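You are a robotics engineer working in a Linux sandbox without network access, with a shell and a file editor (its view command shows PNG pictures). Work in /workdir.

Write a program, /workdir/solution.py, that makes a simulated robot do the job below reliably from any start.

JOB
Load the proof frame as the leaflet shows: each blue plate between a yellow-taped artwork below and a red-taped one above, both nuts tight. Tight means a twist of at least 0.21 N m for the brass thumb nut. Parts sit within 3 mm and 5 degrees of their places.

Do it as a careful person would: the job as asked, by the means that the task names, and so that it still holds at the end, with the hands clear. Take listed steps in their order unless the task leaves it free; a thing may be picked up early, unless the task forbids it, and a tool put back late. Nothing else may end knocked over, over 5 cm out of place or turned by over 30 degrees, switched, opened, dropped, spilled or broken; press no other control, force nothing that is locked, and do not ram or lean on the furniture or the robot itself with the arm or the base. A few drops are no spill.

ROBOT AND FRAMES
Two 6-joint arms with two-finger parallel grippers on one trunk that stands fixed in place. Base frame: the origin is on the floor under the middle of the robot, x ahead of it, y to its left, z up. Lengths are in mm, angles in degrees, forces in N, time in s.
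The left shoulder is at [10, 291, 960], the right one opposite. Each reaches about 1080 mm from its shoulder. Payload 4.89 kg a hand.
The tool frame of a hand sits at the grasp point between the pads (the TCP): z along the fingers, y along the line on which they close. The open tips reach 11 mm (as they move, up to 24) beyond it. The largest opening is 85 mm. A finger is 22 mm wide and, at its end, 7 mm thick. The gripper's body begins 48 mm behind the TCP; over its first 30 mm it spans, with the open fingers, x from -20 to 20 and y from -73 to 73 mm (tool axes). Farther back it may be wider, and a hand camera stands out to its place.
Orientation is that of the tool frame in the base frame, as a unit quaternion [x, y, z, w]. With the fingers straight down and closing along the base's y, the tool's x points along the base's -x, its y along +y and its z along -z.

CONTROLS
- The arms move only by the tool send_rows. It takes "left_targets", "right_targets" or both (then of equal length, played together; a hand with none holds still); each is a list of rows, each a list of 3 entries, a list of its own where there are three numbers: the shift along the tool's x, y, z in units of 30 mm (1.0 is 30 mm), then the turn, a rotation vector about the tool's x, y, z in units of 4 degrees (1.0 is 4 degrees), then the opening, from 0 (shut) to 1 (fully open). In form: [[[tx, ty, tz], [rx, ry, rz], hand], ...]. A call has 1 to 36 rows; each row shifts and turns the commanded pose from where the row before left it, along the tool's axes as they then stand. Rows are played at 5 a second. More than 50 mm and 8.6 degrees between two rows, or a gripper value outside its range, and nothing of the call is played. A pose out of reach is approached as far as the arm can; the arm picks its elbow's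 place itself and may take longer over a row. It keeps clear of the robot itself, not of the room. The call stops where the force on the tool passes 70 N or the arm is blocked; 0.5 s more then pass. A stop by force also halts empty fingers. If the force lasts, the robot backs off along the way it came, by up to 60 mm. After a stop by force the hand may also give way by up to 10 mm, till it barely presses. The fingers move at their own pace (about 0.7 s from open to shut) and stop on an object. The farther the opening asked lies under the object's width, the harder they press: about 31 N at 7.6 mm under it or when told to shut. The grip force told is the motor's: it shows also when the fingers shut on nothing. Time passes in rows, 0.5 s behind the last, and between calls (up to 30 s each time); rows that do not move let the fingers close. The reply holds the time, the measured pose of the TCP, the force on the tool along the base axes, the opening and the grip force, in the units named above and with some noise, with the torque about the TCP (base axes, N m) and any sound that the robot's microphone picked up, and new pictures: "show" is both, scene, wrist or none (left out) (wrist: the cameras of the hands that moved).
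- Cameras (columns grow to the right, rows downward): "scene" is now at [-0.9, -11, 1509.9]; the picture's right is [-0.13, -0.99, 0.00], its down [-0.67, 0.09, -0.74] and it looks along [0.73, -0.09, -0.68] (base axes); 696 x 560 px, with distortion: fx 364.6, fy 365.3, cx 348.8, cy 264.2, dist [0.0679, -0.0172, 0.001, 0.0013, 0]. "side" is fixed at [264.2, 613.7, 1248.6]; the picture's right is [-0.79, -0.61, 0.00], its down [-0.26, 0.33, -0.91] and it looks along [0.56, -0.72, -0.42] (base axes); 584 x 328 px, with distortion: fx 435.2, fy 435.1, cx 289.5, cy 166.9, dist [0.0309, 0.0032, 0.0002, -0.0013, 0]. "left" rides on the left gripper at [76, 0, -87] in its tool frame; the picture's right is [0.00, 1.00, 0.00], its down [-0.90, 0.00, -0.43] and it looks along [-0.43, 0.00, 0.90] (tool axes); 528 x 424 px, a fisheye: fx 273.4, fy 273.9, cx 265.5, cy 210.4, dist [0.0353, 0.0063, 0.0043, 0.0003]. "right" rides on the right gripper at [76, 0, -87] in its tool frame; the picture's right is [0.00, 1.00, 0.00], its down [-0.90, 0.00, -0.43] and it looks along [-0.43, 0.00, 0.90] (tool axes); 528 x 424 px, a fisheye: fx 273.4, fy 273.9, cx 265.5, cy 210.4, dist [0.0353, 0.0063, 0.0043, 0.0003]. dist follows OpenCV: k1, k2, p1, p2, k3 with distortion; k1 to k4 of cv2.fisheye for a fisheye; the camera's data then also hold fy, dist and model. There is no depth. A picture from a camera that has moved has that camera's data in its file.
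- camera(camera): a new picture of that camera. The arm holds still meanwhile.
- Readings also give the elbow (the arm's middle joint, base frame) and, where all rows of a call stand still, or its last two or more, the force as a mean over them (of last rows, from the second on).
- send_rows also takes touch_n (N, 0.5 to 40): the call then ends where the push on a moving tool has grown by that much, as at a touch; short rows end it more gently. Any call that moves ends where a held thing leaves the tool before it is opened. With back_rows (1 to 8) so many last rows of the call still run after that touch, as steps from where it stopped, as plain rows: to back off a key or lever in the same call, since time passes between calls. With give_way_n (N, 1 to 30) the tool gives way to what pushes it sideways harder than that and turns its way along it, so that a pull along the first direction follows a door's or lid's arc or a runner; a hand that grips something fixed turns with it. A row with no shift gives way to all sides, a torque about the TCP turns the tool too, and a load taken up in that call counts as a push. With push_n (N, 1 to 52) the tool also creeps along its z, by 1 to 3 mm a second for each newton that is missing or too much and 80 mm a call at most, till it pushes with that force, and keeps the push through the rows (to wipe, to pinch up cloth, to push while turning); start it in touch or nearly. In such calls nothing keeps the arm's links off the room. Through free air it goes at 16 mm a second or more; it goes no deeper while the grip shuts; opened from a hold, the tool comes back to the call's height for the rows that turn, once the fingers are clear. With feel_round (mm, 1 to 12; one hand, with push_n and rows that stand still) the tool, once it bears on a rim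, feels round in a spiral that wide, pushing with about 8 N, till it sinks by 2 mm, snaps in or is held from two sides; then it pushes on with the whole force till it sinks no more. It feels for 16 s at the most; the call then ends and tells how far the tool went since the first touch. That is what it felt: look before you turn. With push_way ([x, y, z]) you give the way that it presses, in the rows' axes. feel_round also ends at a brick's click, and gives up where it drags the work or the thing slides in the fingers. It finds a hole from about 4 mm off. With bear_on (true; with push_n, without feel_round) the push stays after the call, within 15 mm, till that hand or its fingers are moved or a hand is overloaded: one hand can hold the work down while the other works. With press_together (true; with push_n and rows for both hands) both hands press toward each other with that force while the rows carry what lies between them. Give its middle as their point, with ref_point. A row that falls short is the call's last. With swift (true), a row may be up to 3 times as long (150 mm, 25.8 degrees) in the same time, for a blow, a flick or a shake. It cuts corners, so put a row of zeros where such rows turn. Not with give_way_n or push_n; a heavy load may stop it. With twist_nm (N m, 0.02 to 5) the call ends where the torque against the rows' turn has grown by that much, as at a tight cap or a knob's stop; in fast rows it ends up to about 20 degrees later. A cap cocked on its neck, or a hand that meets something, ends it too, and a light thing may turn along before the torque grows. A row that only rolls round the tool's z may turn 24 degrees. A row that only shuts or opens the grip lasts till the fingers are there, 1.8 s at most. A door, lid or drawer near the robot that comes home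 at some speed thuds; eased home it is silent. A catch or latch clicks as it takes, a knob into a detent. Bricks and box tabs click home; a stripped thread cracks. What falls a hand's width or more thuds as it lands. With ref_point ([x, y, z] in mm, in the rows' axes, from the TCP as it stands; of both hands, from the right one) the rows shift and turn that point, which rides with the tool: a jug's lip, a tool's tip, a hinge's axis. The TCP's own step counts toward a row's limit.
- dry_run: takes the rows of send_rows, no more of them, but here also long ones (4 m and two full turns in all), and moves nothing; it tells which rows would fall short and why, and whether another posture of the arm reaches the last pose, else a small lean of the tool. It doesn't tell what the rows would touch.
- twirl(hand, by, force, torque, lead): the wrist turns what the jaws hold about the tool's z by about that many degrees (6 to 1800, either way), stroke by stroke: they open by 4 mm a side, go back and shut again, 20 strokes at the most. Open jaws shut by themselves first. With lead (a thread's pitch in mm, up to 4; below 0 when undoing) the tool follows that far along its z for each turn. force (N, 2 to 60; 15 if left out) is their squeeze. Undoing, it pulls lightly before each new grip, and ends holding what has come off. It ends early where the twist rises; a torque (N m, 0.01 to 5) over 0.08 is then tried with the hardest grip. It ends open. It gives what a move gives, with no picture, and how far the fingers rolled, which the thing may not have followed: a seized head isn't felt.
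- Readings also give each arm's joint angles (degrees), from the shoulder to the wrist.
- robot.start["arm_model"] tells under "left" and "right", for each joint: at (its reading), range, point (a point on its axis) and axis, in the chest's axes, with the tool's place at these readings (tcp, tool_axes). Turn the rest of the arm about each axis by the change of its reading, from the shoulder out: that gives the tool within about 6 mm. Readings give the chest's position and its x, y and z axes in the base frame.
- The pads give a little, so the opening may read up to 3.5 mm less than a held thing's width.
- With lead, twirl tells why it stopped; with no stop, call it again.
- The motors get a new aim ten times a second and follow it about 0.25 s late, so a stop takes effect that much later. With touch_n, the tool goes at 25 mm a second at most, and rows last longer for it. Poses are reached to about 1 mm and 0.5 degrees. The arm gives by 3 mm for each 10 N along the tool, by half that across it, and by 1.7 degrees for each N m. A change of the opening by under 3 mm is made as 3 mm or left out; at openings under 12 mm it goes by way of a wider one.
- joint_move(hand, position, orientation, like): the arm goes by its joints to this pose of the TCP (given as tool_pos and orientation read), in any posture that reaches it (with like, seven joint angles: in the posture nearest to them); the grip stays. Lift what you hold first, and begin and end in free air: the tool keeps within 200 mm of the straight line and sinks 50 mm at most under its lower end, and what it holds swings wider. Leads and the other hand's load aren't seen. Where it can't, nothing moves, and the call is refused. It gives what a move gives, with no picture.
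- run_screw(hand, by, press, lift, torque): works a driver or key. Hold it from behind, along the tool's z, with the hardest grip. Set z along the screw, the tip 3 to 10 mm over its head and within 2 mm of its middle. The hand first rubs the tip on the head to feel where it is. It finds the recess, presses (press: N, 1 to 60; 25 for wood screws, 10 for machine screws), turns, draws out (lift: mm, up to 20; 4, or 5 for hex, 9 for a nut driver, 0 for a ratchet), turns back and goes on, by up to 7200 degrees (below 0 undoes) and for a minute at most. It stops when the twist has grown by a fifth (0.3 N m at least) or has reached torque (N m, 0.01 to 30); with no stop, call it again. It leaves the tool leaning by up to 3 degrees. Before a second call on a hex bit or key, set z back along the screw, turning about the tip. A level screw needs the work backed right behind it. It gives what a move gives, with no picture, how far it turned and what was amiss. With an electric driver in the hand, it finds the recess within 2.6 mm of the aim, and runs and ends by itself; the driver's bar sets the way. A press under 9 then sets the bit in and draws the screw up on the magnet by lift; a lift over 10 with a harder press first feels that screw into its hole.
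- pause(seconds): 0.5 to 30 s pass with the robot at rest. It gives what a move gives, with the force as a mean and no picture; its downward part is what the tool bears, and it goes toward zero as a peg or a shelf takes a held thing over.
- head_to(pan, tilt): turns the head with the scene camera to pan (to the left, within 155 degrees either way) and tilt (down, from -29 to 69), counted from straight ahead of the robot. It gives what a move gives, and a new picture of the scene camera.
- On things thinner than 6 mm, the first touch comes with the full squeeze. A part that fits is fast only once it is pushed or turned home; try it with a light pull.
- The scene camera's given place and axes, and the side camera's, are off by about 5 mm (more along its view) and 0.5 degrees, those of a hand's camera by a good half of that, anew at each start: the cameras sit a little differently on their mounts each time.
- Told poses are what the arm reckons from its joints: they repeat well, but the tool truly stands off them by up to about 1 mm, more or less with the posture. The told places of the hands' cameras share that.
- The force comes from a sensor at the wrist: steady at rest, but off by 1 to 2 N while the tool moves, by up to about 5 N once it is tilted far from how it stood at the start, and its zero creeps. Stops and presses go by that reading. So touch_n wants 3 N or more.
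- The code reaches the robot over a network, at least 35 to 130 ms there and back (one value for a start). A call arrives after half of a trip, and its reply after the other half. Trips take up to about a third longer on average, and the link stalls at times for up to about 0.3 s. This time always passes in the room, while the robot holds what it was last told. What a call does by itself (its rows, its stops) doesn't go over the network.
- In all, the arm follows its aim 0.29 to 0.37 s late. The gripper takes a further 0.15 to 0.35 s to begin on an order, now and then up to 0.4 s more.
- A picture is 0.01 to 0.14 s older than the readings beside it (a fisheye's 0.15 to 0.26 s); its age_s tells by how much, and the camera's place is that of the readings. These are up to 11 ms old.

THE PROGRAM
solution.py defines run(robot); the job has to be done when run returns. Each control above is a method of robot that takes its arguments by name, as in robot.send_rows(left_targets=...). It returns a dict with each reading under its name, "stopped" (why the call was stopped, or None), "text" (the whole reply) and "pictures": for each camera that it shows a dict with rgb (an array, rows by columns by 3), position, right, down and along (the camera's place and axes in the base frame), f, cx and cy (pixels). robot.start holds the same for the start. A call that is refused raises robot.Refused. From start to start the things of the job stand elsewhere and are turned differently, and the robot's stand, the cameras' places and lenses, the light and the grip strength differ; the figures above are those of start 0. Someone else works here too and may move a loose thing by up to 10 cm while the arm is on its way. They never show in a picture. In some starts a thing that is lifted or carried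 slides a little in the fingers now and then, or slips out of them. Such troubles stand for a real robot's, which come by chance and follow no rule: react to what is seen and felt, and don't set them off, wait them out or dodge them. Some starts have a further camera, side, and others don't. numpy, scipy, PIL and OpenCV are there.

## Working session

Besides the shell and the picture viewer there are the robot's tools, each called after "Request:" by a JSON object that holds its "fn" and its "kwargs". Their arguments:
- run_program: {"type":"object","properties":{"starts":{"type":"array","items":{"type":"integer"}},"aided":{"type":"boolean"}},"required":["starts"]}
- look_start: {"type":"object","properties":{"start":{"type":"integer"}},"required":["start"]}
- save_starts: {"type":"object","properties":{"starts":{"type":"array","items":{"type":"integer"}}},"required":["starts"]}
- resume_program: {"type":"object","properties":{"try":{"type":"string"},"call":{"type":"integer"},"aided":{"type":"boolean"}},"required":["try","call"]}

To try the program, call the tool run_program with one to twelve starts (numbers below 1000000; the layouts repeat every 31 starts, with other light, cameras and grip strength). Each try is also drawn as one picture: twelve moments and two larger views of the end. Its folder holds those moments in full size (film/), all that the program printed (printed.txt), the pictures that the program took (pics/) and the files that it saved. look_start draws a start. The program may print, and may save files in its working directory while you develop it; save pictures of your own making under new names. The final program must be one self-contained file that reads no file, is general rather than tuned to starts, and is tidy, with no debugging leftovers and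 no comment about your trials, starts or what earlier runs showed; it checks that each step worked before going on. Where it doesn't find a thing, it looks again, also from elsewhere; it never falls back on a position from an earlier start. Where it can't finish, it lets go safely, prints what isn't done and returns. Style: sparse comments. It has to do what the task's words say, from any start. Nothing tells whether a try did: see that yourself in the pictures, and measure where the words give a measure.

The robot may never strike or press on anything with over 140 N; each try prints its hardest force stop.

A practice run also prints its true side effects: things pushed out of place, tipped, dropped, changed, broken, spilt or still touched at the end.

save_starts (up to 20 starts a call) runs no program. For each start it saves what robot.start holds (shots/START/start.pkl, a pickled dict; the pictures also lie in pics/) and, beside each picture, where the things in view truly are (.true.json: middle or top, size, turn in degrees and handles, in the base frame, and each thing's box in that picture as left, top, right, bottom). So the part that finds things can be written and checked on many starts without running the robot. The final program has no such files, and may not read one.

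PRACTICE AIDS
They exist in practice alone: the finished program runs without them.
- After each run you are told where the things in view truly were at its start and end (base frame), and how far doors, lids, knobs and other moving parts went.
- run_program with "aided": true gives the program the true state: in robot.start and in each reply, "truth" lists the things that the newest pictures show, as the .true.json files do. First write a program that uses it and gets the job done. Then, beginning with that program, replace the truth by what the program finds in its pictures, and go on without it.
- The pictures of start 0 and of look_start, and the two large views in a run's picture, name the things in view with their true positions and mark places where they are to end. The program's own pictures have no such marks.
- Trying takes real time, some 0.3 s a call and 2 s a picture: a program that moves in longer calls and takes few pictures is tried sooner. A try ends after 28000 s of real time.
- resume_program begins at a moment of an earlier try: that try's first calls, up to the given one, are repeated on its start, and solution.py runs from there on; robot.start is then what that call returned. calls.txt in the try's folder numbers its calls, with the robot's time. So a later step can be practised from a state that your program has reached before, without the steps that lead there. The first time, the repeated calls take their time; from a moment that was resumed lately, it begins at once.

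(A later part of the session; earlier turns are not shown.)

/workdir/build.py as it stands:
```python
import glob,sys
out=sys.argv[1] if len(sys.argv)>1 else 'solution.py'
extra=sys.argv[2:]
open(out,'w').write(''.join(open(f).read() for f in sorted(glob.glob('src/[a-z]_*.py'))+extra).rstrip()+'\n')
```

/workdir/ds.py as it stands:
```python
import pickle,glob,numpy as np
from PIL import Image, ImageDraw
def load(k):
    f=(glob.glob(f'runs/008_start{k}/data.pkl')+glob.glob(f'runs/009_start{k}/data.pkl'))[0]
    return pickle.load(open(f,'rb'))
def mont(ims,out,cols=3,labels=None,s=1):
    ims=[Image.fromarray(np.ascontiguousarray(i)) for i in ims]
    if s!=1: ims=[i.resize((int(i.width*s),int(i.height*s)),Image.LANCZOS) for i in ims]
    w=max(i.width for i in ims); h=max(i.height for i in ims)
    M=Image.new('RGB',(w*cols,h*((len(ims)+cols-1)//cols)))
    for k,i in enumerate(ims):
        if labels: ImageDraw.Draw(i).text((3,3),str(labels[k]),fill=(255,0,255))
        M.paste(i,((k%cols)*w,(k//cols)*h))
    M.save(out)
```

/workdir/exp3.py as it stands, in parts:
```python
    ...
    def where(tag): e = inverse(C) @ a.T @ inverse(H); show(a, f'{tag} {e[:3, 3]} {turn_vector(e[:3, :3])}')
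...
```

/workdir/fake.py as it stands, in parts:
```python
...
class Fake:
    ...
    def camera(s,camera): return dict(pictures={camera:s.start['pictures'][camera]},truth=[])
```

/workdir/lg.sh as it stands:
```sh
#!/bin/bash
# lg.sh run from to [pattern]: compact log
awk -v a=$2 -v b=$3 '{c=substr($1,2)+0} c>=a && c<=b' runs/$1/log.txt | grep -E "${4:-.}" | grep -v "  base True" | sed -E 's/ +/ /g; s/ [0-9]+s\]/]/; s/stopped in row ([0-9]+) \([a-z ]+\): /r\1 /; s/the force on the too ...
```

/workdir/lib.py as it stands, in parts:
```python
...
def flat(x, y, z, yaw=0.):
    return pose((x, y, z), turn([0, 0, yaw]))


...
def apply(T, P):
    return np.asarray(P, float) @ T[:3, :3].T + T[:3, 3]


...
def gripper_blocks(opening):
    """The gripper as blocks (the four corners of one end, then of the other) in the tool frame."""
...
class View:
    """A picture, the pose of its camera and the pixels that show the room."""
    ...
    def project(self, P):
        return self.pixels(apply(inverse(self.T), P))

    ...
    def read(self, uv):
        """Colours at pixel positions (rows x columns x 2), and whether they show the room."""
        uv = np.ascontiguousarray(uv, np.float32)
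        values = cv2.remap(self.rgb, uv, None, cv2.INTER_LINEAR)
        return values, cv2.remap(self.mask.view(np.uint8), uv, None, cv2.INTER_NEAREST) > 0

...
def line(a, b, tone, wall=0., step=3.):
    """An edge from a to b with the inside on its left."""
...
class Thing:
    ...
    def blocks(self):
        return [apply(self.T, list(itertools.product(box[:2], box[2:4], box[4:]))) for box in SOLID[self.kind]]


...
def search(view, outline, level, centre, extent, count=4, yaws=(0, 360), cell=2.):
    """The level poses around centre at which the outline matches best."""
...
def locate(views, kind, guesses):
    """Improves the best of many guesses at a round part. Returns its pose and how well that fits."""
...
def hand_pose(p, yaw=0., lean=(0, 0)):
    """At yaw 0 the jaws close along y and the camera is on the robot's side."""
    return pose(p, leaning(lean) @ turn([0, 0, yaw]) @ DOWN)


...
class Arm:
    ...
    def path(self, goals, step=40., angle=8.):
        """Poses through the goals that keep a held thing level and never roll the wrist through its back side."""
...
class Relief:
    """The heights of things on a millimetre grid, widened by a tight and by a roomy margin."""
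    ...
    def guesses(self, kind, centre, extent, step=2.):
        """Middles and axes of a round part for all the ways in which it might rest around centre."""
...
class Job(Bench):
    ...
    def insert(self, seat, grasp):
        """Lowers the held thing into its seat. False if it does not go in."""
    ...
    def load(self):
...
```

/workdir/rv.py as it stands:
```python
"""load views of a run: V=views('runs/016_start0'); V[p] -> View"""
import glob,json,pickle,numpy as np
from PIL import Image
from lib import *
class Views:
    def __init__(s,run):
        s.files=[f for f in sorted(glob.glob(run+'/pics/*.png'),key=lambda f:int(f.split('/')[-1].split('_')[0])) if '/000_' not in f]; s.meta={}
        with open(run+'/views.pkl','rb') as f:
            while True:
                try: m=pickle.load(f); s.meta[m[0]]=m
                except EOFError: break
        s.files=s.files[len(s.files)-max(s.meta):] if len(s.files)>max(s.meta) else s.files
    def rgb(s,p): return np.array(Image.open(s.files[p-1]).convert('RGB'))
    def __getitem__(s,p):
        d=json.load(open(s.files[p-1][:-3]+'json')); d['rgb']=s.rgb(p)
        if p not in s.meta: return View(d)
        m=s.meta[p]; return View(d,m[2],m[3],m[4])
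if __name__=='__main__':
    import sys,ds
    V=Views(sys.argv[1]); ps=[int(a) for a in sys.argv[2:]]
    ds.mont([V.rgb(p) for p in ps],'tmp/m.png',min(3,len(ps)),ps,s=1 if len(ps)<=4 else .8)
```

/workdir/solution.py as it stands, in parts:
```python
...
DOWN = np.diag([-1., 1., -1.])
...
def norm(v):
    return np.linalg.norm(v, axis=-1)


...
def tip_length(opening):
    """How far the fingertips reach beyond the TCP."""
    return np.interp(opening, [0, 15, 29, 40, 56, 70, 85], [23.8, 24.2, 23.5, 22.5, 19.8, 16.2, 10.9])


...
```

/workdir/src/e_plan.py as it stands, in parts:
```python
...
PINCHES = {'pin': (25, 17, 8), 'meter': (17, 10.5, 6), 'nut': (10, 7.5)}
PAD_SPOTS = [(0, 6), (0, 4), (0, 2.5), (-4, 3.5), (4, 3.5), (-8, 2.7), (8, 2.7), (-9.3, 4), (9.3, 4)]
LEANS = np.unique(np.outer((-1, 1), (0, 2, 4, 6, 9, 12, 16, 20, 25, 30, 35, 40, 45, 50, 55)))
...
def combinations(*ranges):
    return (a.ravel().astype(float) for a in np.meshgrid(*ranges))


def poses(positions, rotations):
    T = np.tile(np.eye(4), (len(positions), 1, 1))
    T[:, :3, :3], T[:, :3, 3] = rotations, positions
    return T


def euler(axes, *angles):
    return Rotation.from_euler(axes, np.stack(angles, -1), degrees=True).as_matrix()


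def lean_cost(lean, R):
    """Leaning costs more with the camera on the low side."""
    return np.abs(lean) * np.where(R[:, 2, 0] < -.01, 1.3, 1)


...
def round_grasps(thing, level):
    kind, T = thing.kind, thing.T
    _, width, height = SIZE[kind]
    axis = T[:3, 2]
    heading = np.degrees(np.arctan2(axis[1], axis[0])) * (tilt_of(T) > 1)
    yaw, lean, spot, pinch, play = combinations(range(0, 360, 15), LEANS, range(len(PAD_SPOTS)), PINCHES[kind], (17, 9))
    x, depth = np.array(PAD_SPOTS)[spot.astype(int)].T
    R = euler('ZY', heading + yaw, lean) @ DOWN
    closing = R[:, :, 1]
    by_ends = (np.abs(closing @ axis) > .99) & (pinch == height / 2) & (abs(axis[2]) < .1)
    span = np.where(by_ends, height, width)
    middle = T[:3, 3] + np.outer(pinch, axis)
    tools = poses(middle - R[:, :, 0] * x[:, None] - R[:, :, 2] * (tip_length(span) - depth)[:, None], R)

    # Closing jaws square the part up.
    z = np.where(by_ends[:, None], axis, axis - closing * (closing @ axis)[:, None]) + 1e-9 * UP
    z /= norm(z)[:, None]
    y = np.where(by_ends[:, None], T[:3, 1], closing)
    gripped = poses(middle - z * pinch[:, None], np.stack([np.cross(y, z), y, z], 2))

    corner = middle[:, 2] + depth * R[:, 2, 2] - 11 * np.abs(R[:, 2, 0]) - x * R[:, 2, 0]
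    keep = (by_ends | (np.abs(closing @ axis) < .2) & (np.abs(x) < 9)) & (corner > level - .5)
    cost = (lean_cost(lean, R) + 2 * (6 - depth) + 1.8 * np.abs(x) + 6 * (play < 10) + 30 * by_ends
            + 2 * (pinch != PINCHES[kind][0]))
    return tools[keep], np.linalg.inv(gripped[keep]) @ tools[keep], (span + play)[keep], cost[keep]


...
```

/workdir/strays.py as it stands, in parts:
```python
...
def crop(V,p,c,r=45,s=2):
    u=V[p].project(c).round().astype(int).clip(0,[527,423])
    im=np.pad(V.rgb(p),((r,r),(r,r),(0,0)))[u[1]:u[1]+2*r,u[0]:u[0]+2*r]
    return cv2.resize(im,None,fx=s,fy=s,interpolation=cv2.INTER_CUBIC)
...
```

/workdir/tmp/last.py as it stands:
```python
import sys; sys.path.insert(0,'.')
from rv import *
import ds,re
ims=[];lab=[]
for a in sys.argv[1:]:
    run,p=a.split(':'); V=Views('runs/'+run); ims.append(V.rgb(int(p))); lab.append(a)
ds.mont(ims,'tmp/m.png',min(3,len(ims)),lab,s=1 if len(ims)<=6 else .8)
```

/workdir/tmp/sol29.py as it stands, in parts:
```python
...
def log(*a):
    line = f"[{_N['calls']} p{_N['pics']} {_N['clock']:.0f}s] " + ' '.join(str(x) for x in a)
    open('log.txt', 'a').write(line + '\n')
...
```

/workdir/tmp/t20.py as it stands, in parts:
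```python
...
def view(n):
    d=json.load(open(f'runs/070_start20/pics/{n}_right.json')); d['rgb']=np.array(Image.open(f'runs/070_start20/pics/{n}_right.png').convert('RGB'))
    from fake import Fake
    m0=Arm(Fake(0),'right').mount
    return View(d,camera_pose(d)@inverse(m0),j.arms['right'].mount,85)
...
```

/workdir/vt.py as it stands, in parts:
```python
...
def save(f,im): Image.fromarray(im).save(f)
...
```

```bash
cd /workdir && python - <<'E'
import glob,re,os
import numpy as np
num=r'-?\d+\.?\d*'
for f in sorted(glob.glob('runs/*/log.txt')):
    L=open(f).read().split('\n')
    if not any('survey' in l for l in L[:60]): continue
    base=None; held=None; lid=None
    for i,l in enumerate(L):
        m=re.search(r'base (True )?\[\s*(%s)\s+(%s)\s+(%s)\s*\] y(%s)'%(num,num,num,num),l)
        if m and 'find base' not in l: base=(float(m[2]),float(m[3]),float(m[5]))
        m=re.search(r'plan (\w+) ',l)
        if m: held=m[1]
        m=re.search(r'stand \[\s*(%s)'%num,l)
        if m: lid=float(m[1])
        if 'TROUBLE' in l and ('left the tool' in l or 'slipped' in l) and held in('pin','nut','meter'):
            at=re.search(r'\[(%s), (%s), (%s)\]'%(num,num,num),L[i-1])
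            nxt=[x for x in L[i:i+250] if 'look_round '+held+' True' in x or 'plan '+held in x]
            inj=any('INJ' in x for x in L[i-6:i])
            print(f[5:-8],held,'inj' if inj else '',base[:2],lid,'at',at and at[0],'->',re.sub(r'\s+',' ',nxt[0].split(']',1)[1])[:62] if nxt else None)
E
```

```text
024_start10 nut  (826.3, -183.1) 940.2 at [703.9, -272.1, 782.7] ->  plan nut [ 703.5 -274.8 739.9] y0.0 t0.0 -> right c0 [ 703.5 
024_start9 nut  (882.0, -66.9) 989.4 at [798.3, -257.7, 849.4] ->  plan nut [ 747.4 -263.2 739.6] y0.0 t0.0 -> right c0 [ 747.4 
034_start12 meter  (833.9, -156.1) 940.6 at [833.0, -156.3, 821.5] ->  plan meter [ 793.5 -155.1 739.9] y0.0 t0.0 -> right c25 [ 793
034_start12 pin  (832.8, -156.9) 940.6 at [803.7, -3.0, 834.4] ->  look_round pin True [732.8 8.1 744.4] axis [-9.2 -3.9 0. ]
034_start12 pin  (832.8, -156.9) 940.6 at [808.1, -2.7, 831.8] ->  look_round pin True [734.4 81.5 744.4] axis [-8.4 -5.4 0. ]
035_start5 meter  (819.9, -193.1) 940.4 at [770.5, -193.3, 821.8] ->  look_round meter True [ 715.3 -208.4 750.1] axis [ -0. -0. -1
055_start69 pin  (812.2, -168.6) 938.9 at [780.2, 0.2, 838.7] ->  look_round pin True [730.6 -5. 744.1] axis [ 9. -4.4 0. ]
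055_start69 pin  (812.2, -168.6) 938.9 at [676.8, 63.5, 801.0] ->  look_round pin True [662.7 47.4 743.2] axis [4.4 9. 0. ]
055_start69 nut  (812.2, -168.5) 938.9 at [706.0, -195.9, 841.4] ->  plan nut [ 710. -304.5 740.1] y0.0 t0.0 -> right c6 [ 710. -3
055_start74 nut  (833.8, -156.7) 939.8 at [674.1, -326.8, 842.8] ->  plan nut [ 669.6 -272.8 740.2] y0.0 t0.0 -> right c0 [ 669.6 
059_start100 pin  (814.1, -169.5) 940.3 at [823.4, -191.5, 829.9] ->  look_round pin True [ 779.2 -146.3 769.1] axis [ 0. 0. 10.]
059_start93 pin  (811.8, -187.9) 940.2 at [791.3, -342.0, 829.6] ->  look_round pin True [ 745.6 -375.1 743.4] axis [-5.1 8.6 0. ]
059_start97 pin  (813.9, -142.6) 940.2 at [846.1, -289.1, 832.7] ->  look_round pin True [ 782.7 -313.6 756.4] axis [ 2.2 -9.8 0. 
062_start132 pin  (819.8, -141.4) 940.6 at [771.6, -280.7, 830.6] ->  look_round pin True [ 745.1 -204. 744. ] axis [ 1.7 -9.9 0. ]
064_start127 nut  (832.4, -79.4) 940.1 at [757.6, 16.6, 850.6] ->  plan nut [769. -19.8 740.7] y0.0 t0.0 -> left c12 [765. -19.8
064_start163 pin  (819.5, -141.7) 939.7 at [747.7, -221.2, 827.3] ->  look_round pin True [ 710.2 -135.6 742.8] axis [-6.4 7.7 0. ]
065_start164 pin  (881.6, -66.3) 990.1 at [828.4, -58.5, 831.2] ->  look_round pin True [795.6 -17.5 743.2] axis [8.5 5.3 0. ]
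065_start164 pin  (881.5, -66.3) 990.1 at [725.0, -35.7, 809.4] ->  look_round pin True [741.4 -27.7 755.2] axis [ 1.7 -9.9 0. ]
065_start170 pin  (815.5, -275.3) 940.0 at [732.6, -259.6, 828.0] ->  plan pin [ 699.5 -207.7 739.2] y90.0 t0.0 -> right c2 [ 699.5
065_start170 pin  (815.9, -274.9) 940.0 at [716.2, -248.1, 806.7] ->  look_round pin True [ 859.2 -237. 749.7] axis [-0.8 -9.2 3.8]
065_start170 pin  (767.2, -180.5) 940.0 at [693.3, -290.8, 856.5] ->  plan pin [ 699.7 -207.6 739.2] y89.9 t0.0 -> right c2 [ 699.7
065_start189 nut  (832.6, -79.3) 939.9 at [672.2, -284.4, 782.2] ->  plan nut [ 674.5 -273.3 739.7] y0.0 t0.0 -> right c0 [ 674.5 
066_start191 pin  (819.4, -193.4) 940.3 at [788.8, -127.8, 824.8] ->  look_round pin True [766.2 -67. 742.5] axis [ 5.1 -8.6 0. ]
066_start196 pin  (826.6, -182.2) 940.4 at [803.3, -336.8, 831.2] ->  look_round pin True [ 804. -336.4 770.3] axis [ 0. 0. 10.]
066_start197 meter  (820.6, -279.0) 940.3 at [790.8, -278.8, 822.2] ->  look_round meter True [ 705.4 -275.1 750.3] axis [ -0. 0. -10
066_start199 meter  (823.2, -137.3) 939.5 at [773.3, -136.9, 821.3] ->  look_round meter True [ 715.9 -135.1 751. ] axis [ -0. -0. -1
072_start29 pin  (828.0, -189.5) 940.2 at [701.5, -20.3, 825.9] ->  plan pin [700. -18.1 739.6] y89.8 t0.0 -> right c2 [700. -18.
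072_start30 nut  (808.1, -144.5) 939.9 at [678.4, -351.0, 797.8] ->  plan nut [ 678.6 -351.2 740.5] y0.0 t0.0 -> right c0 [ 678.6 
076_start232 pin  (816.2, -275.2) 940.4 at [791.4, -120.8, 828.2] ->  look_round pin True [ 791.6 -119.7 786. ] axis [ 0. 0. 10.]
076_start233 pin  (840.9, -129.9) 940.0 at [857.5, -95.9, 830.5] ->  look_round pin True [ 861.8 -108.4 760.8] axis [ 9.7 -0.5 -2.
076_start233 nut  (841.2, -129.3) 940.0 at [651.4, -272.5, 842.7] ->  plan nut [ 700.6 -401.6 739.8] y0.0 t0.0 -> right c0 [ 700.6 
076_start235 nut  (835.9, -186.8) 940.8 at [676.3, -373.7, 842.6] ->  plan nut [ 676.7 -373.3 739.6] y0.0 t0.0 -> right c0 [ 676.7 
079_start252 pin  (813.4, -142.6) 939.7 at [699.4, -17.7, 824.6] ->  look_round pin True [749.4 -14.8 744.5] axis [ 2.4 -9.7 0. ]
079_start256 pin  (820.0, -141.7) 940.6 at [782.3, -297.9, 830.9] ->  look_round pin True [ 782.2 -297.9 769.7] axis [ 0. 0. 10.]
079_start259 nut  (821.1, -279.0) 939.9 at [667.5, -412.0, 841.3] ->  plan nut [ 738.4 -383.6 738.3] y0.0 t0.0 -> right c0 [ 738.4 
```

```bash
cd /workdir && python - <<'E'
s=open('src/e_plan.py').read()
old=s[s.index("    yaw, lean, spot, pinch, play = combinations(range(0, 360, 15)"):s.index("    # Closing jaws square the part up.")]
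new='''    lies = abs(axis[2]) < .1
    yaws = [*range(0, 360, 15)] + [side + skew for side in (90, 270) for skew in (-22, -7, 7, 22) if lies]
    yaw, lean, spot, pinch, play = combinations(yaws, LEANS, range(len(PAD_SPOTS)), PINCHES[kind], (17, 9))
    x, depth = np.array(PAD_SPOTS)[spot.astype(int)].T
    R = euler('ZY', heading + yaw, lean) @ DOWN
    closing = R[:, :, 1]
    # A pin that has rolled against a wall is taken by its ends, with the jaws closing along the wall.
    askew = norm(np.cross(closing, axis))
    by_ends = lies & (askew < (.55 if kind == 'pin' else .1)) & (pinch == height / 2)
    offset = x - by_ends * np.sign(x) * np.maximum(askew * height / 2 - 2, 0)
    span = np.where(by_ends, height, width)
    middle = T[:3, 3] + np.outer(pinch, axis)
    tools = poses(middle - R[:, :, 0] * offset[:, None] - R[:, :, 2] * (tip_length(span) - depth)[:, None], R)

'''
s=s.replace(old,new)
old=s[s.index("    corner = middle[:, 2] + depth"):s.index("    return tools[keep], np.linalg.inv(gripped")]
new='''    corner = middle[:, 2] + depth * R[:, 2, 2] - 11 * np.abs(R[:, 2, 0]) - offset * R[:, 2, 0]
    keep = np.where(by_ends, askew * np.abs(lean) < 3, (askew > .98) & (np.abs(x) < 9)) & (corner > level - .5)
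    cost = (lean_cost(lean, R) + 2 * (6 - depth) + 1.8 * np.abs(x) + 6 * (play < 10) + by_ends * (30 + 60 * askew)
            + 2 * (pinch != PINCHES[kind][0]))
'''
s=s.replace(old,new)
open('src/e_plan.py','w').write(s)
E
python build.py solution.py dbg.py; cat dv.py | head; (timeout 550 python tmp/cover_pin.py pin - 6 15 27 30 31 33 35 > tmp/cp0.txt 2>&1 &) ; timeout 550 python tmp/cover_pin.py pin - 37 38 39 40 41 45 47 > tmp/cp1.txt 2>&1; sleep 20; cat tmp/cp0.txt tmp/cp1.txt
```

```text
import subprocess,importlib,sys,numpy as np,cv2,pickle,glob
subprocess.run([sys.executable,'build.py','lib.py'])
from lib import *
import lib,ds
np.set_printoptions(precision=2,suppress=True,linewidth=200)
def toolpose(r,h): return pose(r[h+'_tool_pos'],Rotation.from_quat(r[h+'_orientation']).as_matrix())
def truth(d):
    T=d['truth']; return T['things'] if isinstance(T,dict) else T
def alltruth(k):
    from truth import things
OK   6 L7 at [679. -74.] base[-103. -128.] a-18 holder[-34.  21.] a166 relay relay ['c84 o51'] 42s
OK   15 L14 at [ 780. -116.] base[-56. -55.] a-9 holder[-26. -80.] a168 relay relay ['c84 o51'] 47s
OK   27 L0 at [ 749. -102.] base[-90. -56.] a-12 holder[-62. -49.] a173 relay relay ['c85 o51'] 44s
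OK   30 L1 at [ 750. -212.] base[-99.  58.] a160 holder[-172.  -50.] a158 relay relay ['c90 o51'] 22s
OK   31 L8 at [769. -26.] base[-115.  -55.] a-11 holder[ 14. -69.] a167 relay relay ['c87 o51'] 49s
OK   33 L14 at [ 720. -116.] base[ -52. -115.] a173 holder[-26. -20.] a-10 relay relay ['c84 o51'] 41s
OK   35 L1 at [680. -28.] base[ 83. 134.] a-159 holder[12. 20.] a-161 m0 relay relay ['c89 o43'] 31s
OK   17 L11 at [ 717. -119.] base[-153. -114.] a7 holder[ 21. -17.] a-177 m0 relay relay ['c75 o51'] 31s
FAIL 18 L14 at [ 776. -156.] base[-15. -57.] a27 holder[-66. -76.] a-156 m0 [] 7s
FAIL 19 L9 at [823. -47.] base[-20. -59.] a-156 holder[-57. -73.] a24 m0 [] 7s
OK   20 L14 at [ 717. -166.] base[  -2. -116.] a-178 holder[-76. -17.] a-1 m0 relay relay ['c50 o25'] 19s
FAIL 21 L4 at [740.  48.] base[-197.  -57.] a-45 holder[ 88. -40.] a140 m0 [] 7s
OK   37 L2 at [721. -53.] base[ -88. -114.] a-154 holder[-63. -21.] a25 m0 relay relay ['c99 o51'] 65s
OK   38 L3 at [718.  43.] base[-116. -121.] a-5 holder[ 33. -18.] a172 relay relay ['c82 o51'] 35s
OK   39 L15 at [ 720. -142.] base[138.  89.] a-173 holder[ -2. -20.] a-170 relay relay ['c84 o51'] 45s
OK   40 L8 at [719. -66.] base[ -73. -104.] a-166 holder[-26. -19.] a12 m0 relay relay ['c83 o51'] 29s
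OK   41 L10 at [723. -48.] base[-141.  -93.] a-152 holder[ -8. -23.] a32 m0 relay relay ['c96 o51'] 36s
OK   45 L14 at [ 778. -144.] base[-27. -56.] a18 holder[-54. -78.] a-165 m0 relay relay ['c93 o51'] 39s
OK   47 L1 at [719.   4.] base[116.  96.] a169 holder[ 44. -19.] a167 m0 relay relay ['c83 o51'] 46s
```

```bash
cd /workdir && cat tmp/go_stage.py tmp/go_one.py res.py; ./lg.sh 079_start252 100 175 '== bring'; python res.py runs/079_start252 156 tmp/go_stage.py; (timeout 550 python tmp/cover_pin.py pin - 18 19 21 > tmp/cp2.txt 2>&1 &)
```

```text
def go(job):
    job.stage = next(kind for kind in SEATS if job.open_seats(kind))
    job.last_seen = job.arm.T[:3, 3]
    for _ in range(7):
        if job.open_seats(job.stage):
            job.attempt(job.bring, job.stage)
def go(job):
    job.stage = next(kind for kind in SEATS if job.open_seats(kind))
    job.last_seen = job.arm.T[:3, 3]
    n = len(job.seated)
    for _ in range(5):
        if len(job.seated) == n:
            job.attempt(job.bring, job.stage)
"""python res.py runs/X call [script.py]: builds a solution that goes on from a saved state; script defines go(job)"""
import sys, subprocess
body = open(sys.argv[3]).read() if len(sys.argv) > 3 else 'def go(job):\n    job.load()\n'
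open('tmp/res_tail.py', 'w').write('\n' + body + f"""
def _run(robot):
    job = _restore(robot, {sys.argv[1]!r}, {int(sys.argv[2])})
    try: go(job)
    except Trouble as t: print('Stopped', t)
    job.clear(); print(job.left_to_do())
""")
subprocess.run([sys.executable, 'build.py', 'solution.py', 'dbg.py', 'tmp/res_tail.py'])
[109 p34] == bring pin
[156 p51] == bring pin
[172 p56] == bring pin
```

Request:
{"fn": "resume_program", "kwargs": {"try": "079_start252", "call": 156}}

```text
start 252: the program crashed; ended at 544 s after 87 calls; force stops 0; side effects: none; picture: runs/080_start252/film.png
truly, at the start (base frame, mm): proof frame base middle [814.0, -143.0, 771.0], turned -85.0 degrees; yellow-taped lower artwork middle [709.0, 174.0, 755.0], turned -90.0 degrees; red-taped upper artwork middle [1005.0, 149.0, 741.0], turned -105.0 degrees; small blue test plate middle [792.0, 202.0, 754.0], turned -93.0 degrees; register pin middle [700.0, 27.0, 757.0], turned -90.0 degrees; register pin middle [700.0, -18.0, 757.0], turned -90.0 degrees; yellow-taped lower artwork middle [905.0, -485.0, 755.0], turned -90.0 degrees; red-taped upper artwork middle [790.0, -505.0, 755.0], turned -88.0 degrees; small blue test plate middle [683.0, -499.0, 754.0], turned -89.0 degrees; register pin middle [700.0, -63.0, 757.0], turned -90.0 degrees; register pin middle [700.0, -108.0, 757.0], turned -90.0 degrees; orange light meter middle [665.0, -157.0, 750.0], turned -125.0 degrees; clear pressure lid middle [940.0, -150.0, 758.0], turned -90.0 degrees; brass thumb nut middle [664.0, -221.0, 747.0], turned -79.0 degrees; brass thumb nut middle [658.0, -302.0, 747.0], turned -96.0 degrees
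truly, at the end (base frame, mm): proof frame base middle [814.0, -143.0, 771.0], turned -85.0 degrees; yellow-taped lower artwork middle [709.0, 174.0, 755.0], turned -90.0 degrees; red-taped upper artwork middle [1005.0, 149.0, 741.0], turned -105.0 degrees; small blue test plate middle [792.0, 202.0, 754.0], turned -93.0 degrees; register pin middle [700.0, 27.0, 757.0], turned -90.0 degrees; register pin middle [672.0, -23.0, 744.0], turned 179.0 degrees; yellow-taped lower artwork middle [905.0, -485.0, 755.0], turned -90.0 degrees; red-taped upper artwork middle [790.0, -505.0, 755.0], turned -88.0 degrees; small blue test plate middle [683.0, -499.0, 754.0], turned -89.0 degrees; register pin middle [833.0, -176.0, 770.0], turned -148.0 degrees; register pin middle [843.0, -297.0, 770.0], turned -175.0 degrees; orange light meter middle [814.0, -142.0, 763.0], turned 150.0 degrees; clear pressure lid middle [940.0, -150.0, 758.0], turned -90.0 degrees; brass thumb nut middle [664.0, -221.0, 747.0], turned -79.0 degrees; brass thumb nut middle [658.0, -302.0, 747.0], turned -96.0 degrees; proof frame leaflet middle [1084.0, -170.0, 873.0], turned -91.0 degrees
Trying again: there is no safe way to take the register pin
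Trying again: the grip missed the register pin
Traceback (most recent call last):
  File "solution.py", line 2302, in run
    try: _run(_Robot(robot))
         ~~~~^^^^^^^^^^^^^^^
  File "solution.py", line 2322, in _run
    try: go(job)
         ~~^^^^^
  File "solution.py", line 2318, in go
    job.attempt(job.bring, job.stage)
    ~~~~~~~~~~~^^^^^^^^^^^^^^^^^^^^^^
  File "solution.py", line 2229, in g
    r = f(self, *a, **k)
  File "solution.py", line 2092, in attempt
    action()
    ~~~~~~^^
  File "solution.py", line 2046, in bring
    self.sweep(kind)
    ~~~~~~~~~~^^^^^^
  File "solution.py", line 2229, in g
    r = f(self, *a, **k)
  File "solution.py", line 1547, in sweep
    self.pick_out(kind, pictures)
    ~~~~~~~~~~~~~^^^^^^^^^^^^^^^^
  File "solution.py", line 1515, in pick_out
    sights = [(hide(view, others, 5), changes(before, view, self.arm.level)) for before, view in pictures]
                                      ~~~~~~~^^^^^^^^^^^^^^^^^^^^^^^^^^^^^^
  File "solution.py", line 647, in changes
    warp = cv2.findHomography(before.project(bench), after.project(bench))[0]
                              ^^^^^^^^^^^^^^
AttributeError: 'types.SimpleNamespace' object has no attribute 'project'
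```

```bash
cd /workdir; cat tmp/cp2.txt; W=230 ./lg.sh 080_start252 0 400 'look_round|PLAN|plan|TROUBLE|took|SET|touch|==|weight|op ' | head -60
```

```text
FAIL 18 L14 at [ 776. -156.] base[-15. -57.] a27 holder[-66. -76.] a-156 m0 [] 3s
OK   19 L9 at [823. -47.] base[-20. -59.] a-156 holder[-57. -73.] a24 relay relay ['c101 o51'] 24s
OK   21 L4 at [740.  48.] base[-197.  -57.] a-45 holder[ 88. -40.] a140 relay relay ['c86 o51'] 44s
[158 p2] == bring pin
[158 p2] NO PLAN
[169 p5] look_round pin True [749.6 -14.7 744.5] axis [ 2.5 -9.7 0 ]
[169 p5] NO PLAN
[169 p5] TROUBLE there is no safe way to take the register pin
[174 p7] == bring pin
[174 p7] plan pin [745.4 1.7 744.5] y-75.6 t90 -> left c87 [740.4 -15.9 763.6] y7 l[0 0] o51 hold[-19 -9.2 15.9] goal [668.7 -6.4 744.5] y-90 t90 end [659.5 -22.3 763.6] y-7 l[ 0 0]
[185 p10] look_round pin True [749.9 -15 744.5] axis [ 2.5 -9.7 0 ]
[185 p10] plan pin [745.7 1.5 744.5] y-75.7 t90 -> left c87 [740.7 -16.2 763.6] y7 l[0 0] o51 hold[-19 -9.2 15.9] goal [668.7 -6.4 744.5] y-90 t90 end [659.5 -22.3 763.6] y-7 l[ 0 0]
[190 p10] {'touch_n': 3} [740.8, -16.5, 760.7] F [0.3, 0.1, 0.3] op 51.2 r8 touch
[193 p10] weight pin 0.4
[195 p11] took pin op 34.1 hold [-18.5 -9.1 15.9]
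[195 p11] SET ASIDE
[197 p11] {'touch_n': 4} [659.6, -22.1, 763.4] F [-0.1, -0.6, 0.8] op 34.1 r20 touch
[199 p11] == bring pin
[199 p11] plan pin [668.7 -6.4 744.5] y-90 t90 -> left c99 [668.7 -40.8 765.2] y-90 l[ 0 -45] o17 hold[-20.7 0 34.4] goal [668.7 6.6 740.5] y0 t0 end [647.9 6.6 774.9] y0 l[-45 0]
[211 p14] look_round pin True [668.5 -23 744.5] axis [ -0.2 -10 0 ]
[211 p14] plan pin [668.8 -6 744.5] y-91.2 t90 -> left c99 [668.1 -40.4 765.2] y-91 l[ -0.9 -45 ] o17 hold[-20.7 0 34.4] goal [668.7 6.6 740.5] y0 t0 end [647.9 6.6 774.9] y-0 l[-45 0]
[216 p14] {'touch_n': 3} [668.2, -40.4, 769.6] F [-0.5, 1.7, 5.4] op 17.2 r3 touch
[218 p14] TROUBLE the grip missed the register pin
[224 p16] == bring pin
```

```bash
cd /workdir && cat cl.sh; sed -n '50,66p' runs/080_start252/calls.txt | cut -c1-260; ls runs/080_start252/film runs/080_start252/pics | head -50;  python tmp/last.py 080_start252:11 080_start252:12 080_start252:13 080_start252:14 080_start252:15 080_start252:16
```

```text
#!/bin/bash
# cl.sh run: short log
W=${W:-190} ./lg.sh $1 ${2:-0} ${3:-9999} | grep -v -E " (find|refit) nut " | awk '{k=$0; sub(/^\[[^]]*\] /,"",k); if(k!=p)print; p=k}' | head -${N:-36}
50 110.7 s camera
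51 112.0 s send_rows
52 117.3 s send_rows
53 117.4 s camera
54 119.0 s send_rows
55 122.8 s send_rows
56 125.0 s send_rows
57 126.5 s send_rows
58 126.6 s camera
59 137.7 s send_rows
60 137.8 s camera
61 148.3 s send_rows
62 150.5 s send_rows
63 153.1 s send_rows
64 155.4 s send_rows
65 157.1 s send_rows
66 158.5 s send_rows
runs/080_start252/film:
00_0s.png
01_27s.png
02_56s.png
03_81s.png
04_112s.png
05_148s.png
06_186s.png
07_234s.png
08_307s.png
09_361s.png
10_457s.png
11_544s.png

runs/080_start252/pics:
190_left.json
190_left.png
191_left.json
191_left.png
192_right.json
192_right.png
195_left.json
195_left.png
199_left.json
199_left.png
204_left.json
204_left.png
207_left.json
207_left.png
209_left.json
209_left.png
213_left.json
213_left.png
217_left.json
217_left.png
221_left.json
221_left.png
232_left.json
232_left.png
241_left.json
241_left.png
245_left.json
245_left.png
250_left.json
250_left.png
262_left.json
262_left.png
264_left.json
264_left.png
266_left.json
```

View /workdir/tmp/m.png

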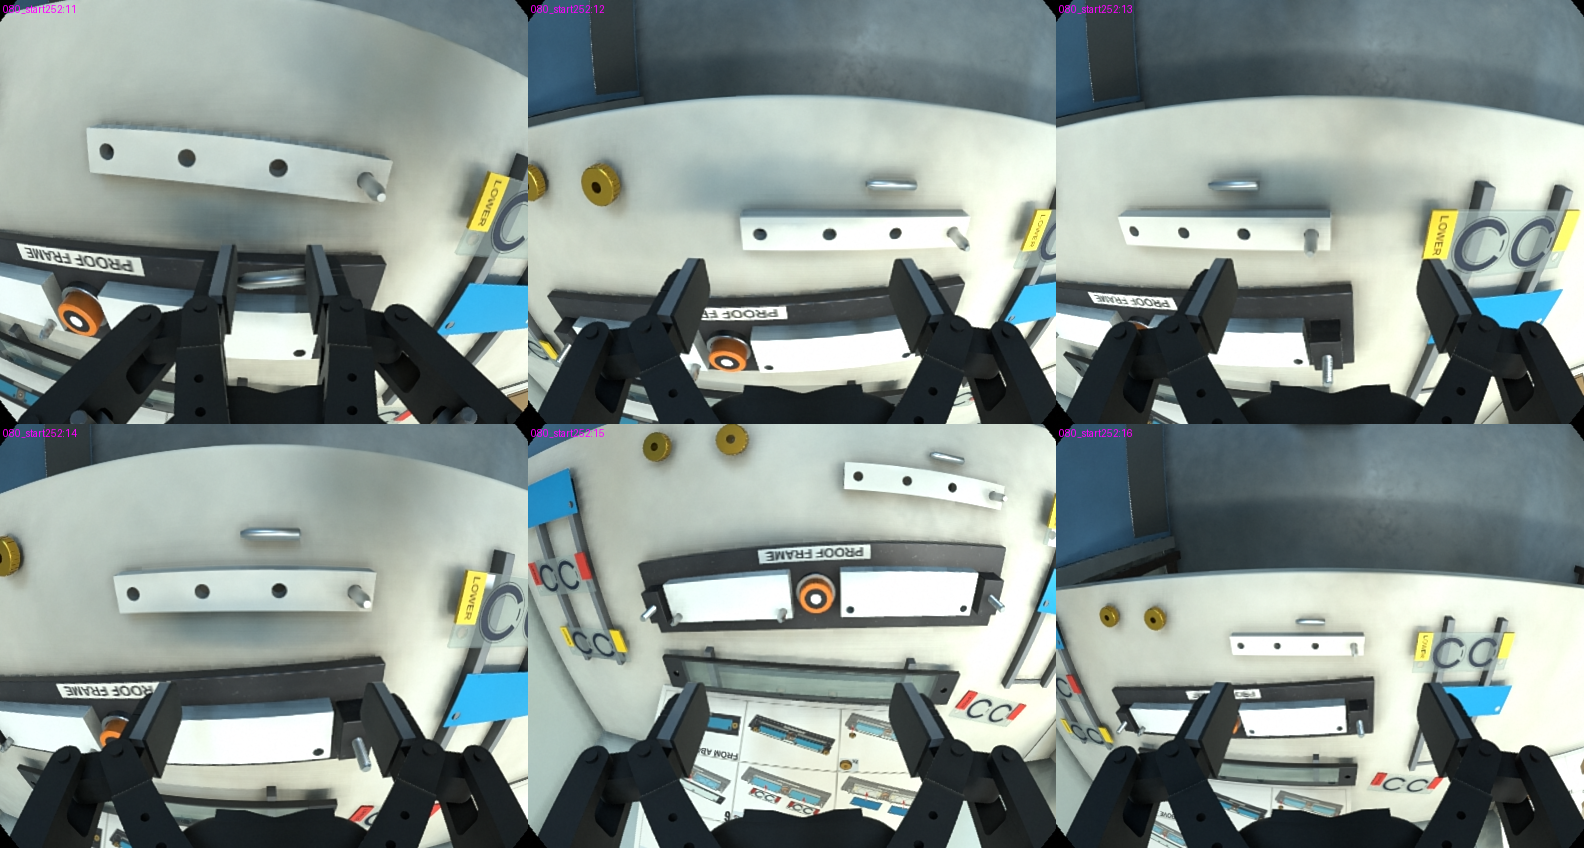

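```bash
cd /workdir && cat rv.py | head -30; cat > tmp/t_drift.py <<'E'
import sys; sys.path.insert(0,'.')
from rv import *
V=Views('runs/080_start252')
r=Relief([],740.5)
for p in (12,13,14,15,16,17,18,19):
    try: v=V.view(p)
    except Exception as e: v=V[p]
    g=r.guesses('pin',(670,-23),10); g=g[np.abs(g[:,1,2])<.1]
    T,s=locate([v],'pin',g); print(p,apply(T,(0,0,17)),T[:3,2],round(s,2))
E
python tmp/t_drift.py; grep -n "" runs/080_start252/calls.txt | sed -n 1,8p | cut -c1-200
```

```text
"""load views of a run: V=views('runs/016_start0'); V[p] -> View"""
import glob,json,pickle,numpy as np
from PIL import Image
from lib import *
class Views:
    def __init__(s,run):
        s.files=[f for f in sorted(glob.glob(run+'/pics/*.png'),key=lambda f:int(f.split('/')[-1].split('_')[0])) if '/000_' not in f]; s.meta={}
        with open(run+'/views.pkl','rb') as f:
            while True:
                try: m=pickle.load(f); s.meta[m[0]]=m
                except EOFError: break
        s.files=s.files[len(s.files)-max(s.meta):] if len(s.files)>max(s.meta) else s.files
    def rgb(s,p): return np.array(Image.open(s.files[p-1]).convert('RGB'))
    def __getitem__(s,p):
        d=json.load(open(s.files[p-1][:-3]+'json')); d['rgb']=s.rgb(p)
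        if p not in s.meta: return View(d)
        m=s.meta[p]; return View(d,m[2],m[3],m[4])
if __name__=='__main__':
    import sys,ds
    V=Views(sys.argv[1]); ps=[int(a) for a in sys.argv[2:]]
    ds.mont([V.rgb(p) for p in ps],'tmp/m.png',min(3,len(ps)),ps,s=1 if len(ps)<=4 else .8)
12 [668.59739969 -22.7160972  744.5       ] [-6.07718415e-02 -9.98151684e-01  2.22044605e-16] 0.2
13 [669.86914005 -23.17203102 744.5       ] [-1.88555954e-02 -9.99822217e-01  2.22044605e-16] 0.17
14 [668.0083829 -22.915781  744.5      ] [ 1.22752458e-04 -9.99999992e-01  2.22044605e-16] 0.26
15 [672.37020462 -23.2672227  744.5       ] [-1.33837688e-02 -9.99910433e-01  2.22044605e-16] 0.26
16 [672.74514003 -24.53196099 744.5       ] [-9.43348050e-03 -9.99955504e-01  2.22044605e-16] 0.32
17 [672.96210093 -23.17971186 744.5       ] [-6.80539615e-03 -9.99976843e-01  2.22044605e-16] 0.22
18 [671.94643753 -22.1295623  744.5       ] [-8.99858344e-02 -9.95943045e-01  2.22044605e-16] 0.23
19 [672.5734993  -22.19186778 744.5       ] [ 2.05036596e-02 -9.99789778e-01  2.22044605e-16] 0.3
1:1 3.2 s send_rows
2:2 5.9 s send_rows
3:3 7.0 s head_to
4:4 11.9 s send_rows
5:5 12.1 s camera
6:6 14.0 s send_rows
7:7 14.1 s camera
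8:8 17.9 s send_rows
```

```bash
cd /workdir && sed -n '205,219p' runs/080_start252/calls.txt | cut -c1-200; cat > solution.py <<'E'
def run(robot):
    print(robot.start['left_tool_pos'], robot.start['left_force'], robot.start['left_moment'], robot.start['left_joint angles'], robot.start['left_elbow'])
    r = robot.camera(camera='left')
    T = r['truth']
    T = T['things'] if isinstance(T, dict) else T
    for t in T:
        if 'pin' in t['name']: print(t)
    robot.camera(camera='scene')
E
```

```text
205 450.3 s send_rows
206 452.5 s send_rows
207 452.6 s camera
208 453.6 s send_rows
209 454.7 s send_rows
210 456.9 s send_rows
211 457.1 s camera
212 466.4 s send_rows
213 471.2 s send_rows
214 474.2 s send_rows
215 476.5 s send_rows
216 477.8 s send_rows
217 482.3 s send_rows
218 484.1 s send_rows
219 486.6 s send_rows
```

Request:
{"fn": "resume_program", "kwargs": {"try": "080_start252", "call": 216, "aided": true}}

```text
start 252: the program ran to its end; ended at 478 s after 2 calls; force stops 0; side effects: none; picture: runs/081_start252/film.png
truly, at the start (base frame, mm): proof frame base middle [814.0, -143.0, 771.0], turned -85.0 degrees; yellow-taped lower artwork middle [709.0, 174.0, 755.0], turned -90.0 degrees; red-taped upper artwork middle [1005.0, 149.0, 741.0], turned -105.0 degrees; small blue test plate middle [792.0, 202.0, 754.0], turned -93.0 degrees; register pin middle [700.0, 27.0, 757.0], turned -90.0 degrees; register pin middle [700.0, -18.0, 757.0], turned -90.0 degrees; yellow-taped lower artwork middle [905.0, -485.0, 755.0], turned -90.0 degrees; red-taped upper artwork middle [790.0, -505.0, 755.0], turned -88.0 degrees; small blue test plate middle [683.0, -499.0, 754.0], turned -89.0 degrees; register pin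 middle [700.0, -63.0, 757.0], turned -90.0 degrees; register pin middle [700.0, -108.0, 757.0], turned -90.0 degrees; orange light meter middle [665.0, -157.0, 750.0], turned -125.0 degrees; clear pressure lid middle [940.0, -150.0, 758.0], turned -90.0 degrees; brass thumb nut middle [664.0, -221.0, 747.0], turned -79.0 degrees; brass thumb nut middle [658.0, -302.0, 747.0], turned -96.0 degrees
truly, at the end (base frame, mm): proof frame base middle [814.0, -143.0, 771.0], turned -85.0 degrees; yellow-taped lower artwork middle [709.0, 174.0, 755.0], turned -90.0 degrees; red-taped upper artwork middle [1005.0, 149.0, 741.0], turned -105.0 degrees; small blue test plate middle [792.0, 202.0, 754.0], turned -93.0 degrees; register pin middle [700.0, 27.0, 757.0], turned -90.0 degrees; register pin middle [668.0, -23.0, 744.0], turned 180.0 degrees; yellow-taped lower artwork middle [905.0, -485.0, 755.0], turned -90.0 degrees; red-taped upper artwork middle [790.0, -505.0, 755.0], turned -88.0 degrees; small blue test plate middle [683.0, -499.0, 754.0], turned -89.0 degrees; register pin middle [833.0, -176.0, 770.0], turned -148.0 degrees; orange light meter middle [814.0, -142.0, 763.0], turned 150.0 degrees; clear pressure lid middle [940.0, -150.0, 758.0], turned -90.0 degrees; brass thumb nut middle [664.0, -221.0, 747.0], turned -79.0 degrees; brass thumb nut middle [658.0, -302.0, 747.0], turned -96.0 degrees; proof frame leaflet middle [1084.0, -170.0, 873.0], turned -91.0 degrees
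[668.2, -40.3, 769.4] [-0.5, 1.7, 5.4] [-0.61, 0.02, 0.03] [37.4, 70.9, 0.0, 35.1, 75.3, 124.6, -44.0] [375.1, 171.1, 1099.0]
{'name': 'register pin', 'centre': [700.0, 27.0, 757.0], 'size': [8.0, 8.0, 34.0], 'yaw': -90.0, 'tilt': 0, 'foot_top_z': [740.0, 774.0]}
{'name': 'register pin', 'centre': [668.0, -23.0, 744.0], 'size': [8.0, 8.0, 34.0], 'yaw': 180.0, 'tilt': 90, 'foot_top_z': [738.0, 750.0]}
{'name': 'register pin', 'centre': [833.0, -176.0, 770.0], 'size': [8.0, 8.0, 34.0], 'yaw': -148.0, 'tilt': 0, 'foot_top_z': [753.0, 787.0]}
```

```bash
cd /workdir && ls runs/081_start252/pics && python - <<'E'
from PIL import Image
import glob
f=sorted(glob.glob('runs/081_start252/pics/*.png'))
a=Image.open([x for x in f if 'left' in x][-1]).resize((1056,848)); b=Image.open([x for x in f if 'scene' in x][-1]).crop((200,60,550,360)).resize((990,848))
m=Image.new('RGB',(2046,848)); m.paste(a,(0,0)); m.paste(b,(1056,0)); m.resize((1535,636)).save('tmp/m.png')
E
```

```text
258_left.json
258_left.png
259_scene.json
259_scene.png
```

View /workdir/tmp/m.png

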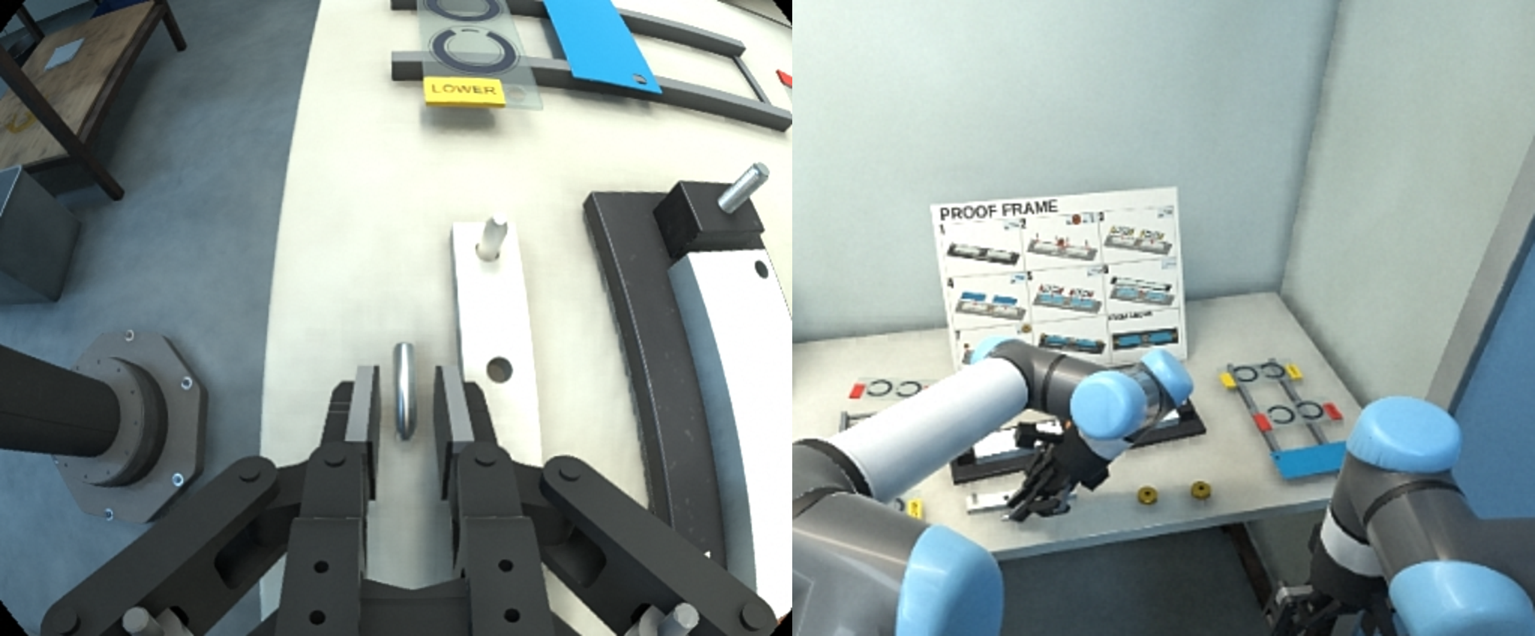

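```bash
cd /workdir && cat > tmp/t_ov.py <<'E'
import sys; sys.path.insert(0,'.')
from rv import *
V=Views('runs/080_start252'); m=V.meta[14]
d=json.load(open('runs/081_start252/pics/258_left.json')); rgb=np.array(Image.open('runs/081_start252/pics/258_left.png').convert('RGB')); d['rgb']=rgb
tool=hand_pose((668.2,-40.3,769.4),-91.2,np.array([-.9,-45]))
v=View(d,tool,m[3],17.2); S=7
im=cv2.resize(np.clip(rgb.astype(float)**.6*9.2,0,255).astype(np.uint8),None,fx=S,fy=S,interpolation=cv2.INTER_CUBIC)
def box(P,c):
    uv=((v.project(P)+.5)*S).astype(int)
    for i in range(8):
        for b in (1,2,4):
            if not i&b: cv2.line(im,tuple(uv[i]),tuple(uv[i|b]),c,1)
for b in gripper_blocks(17.2)[5:]: box(apply(tool,b),(255,0,0))
box(Thing('holder',flat(699.5,-40,740.5,90)).blocks()[0],(0,0,255))
Image.fromarray(im[210*S:340*S,190*S:360*S]).save('tmp/m.png')
E
python tmp/t_ov.py
```

```text
(no output)
```

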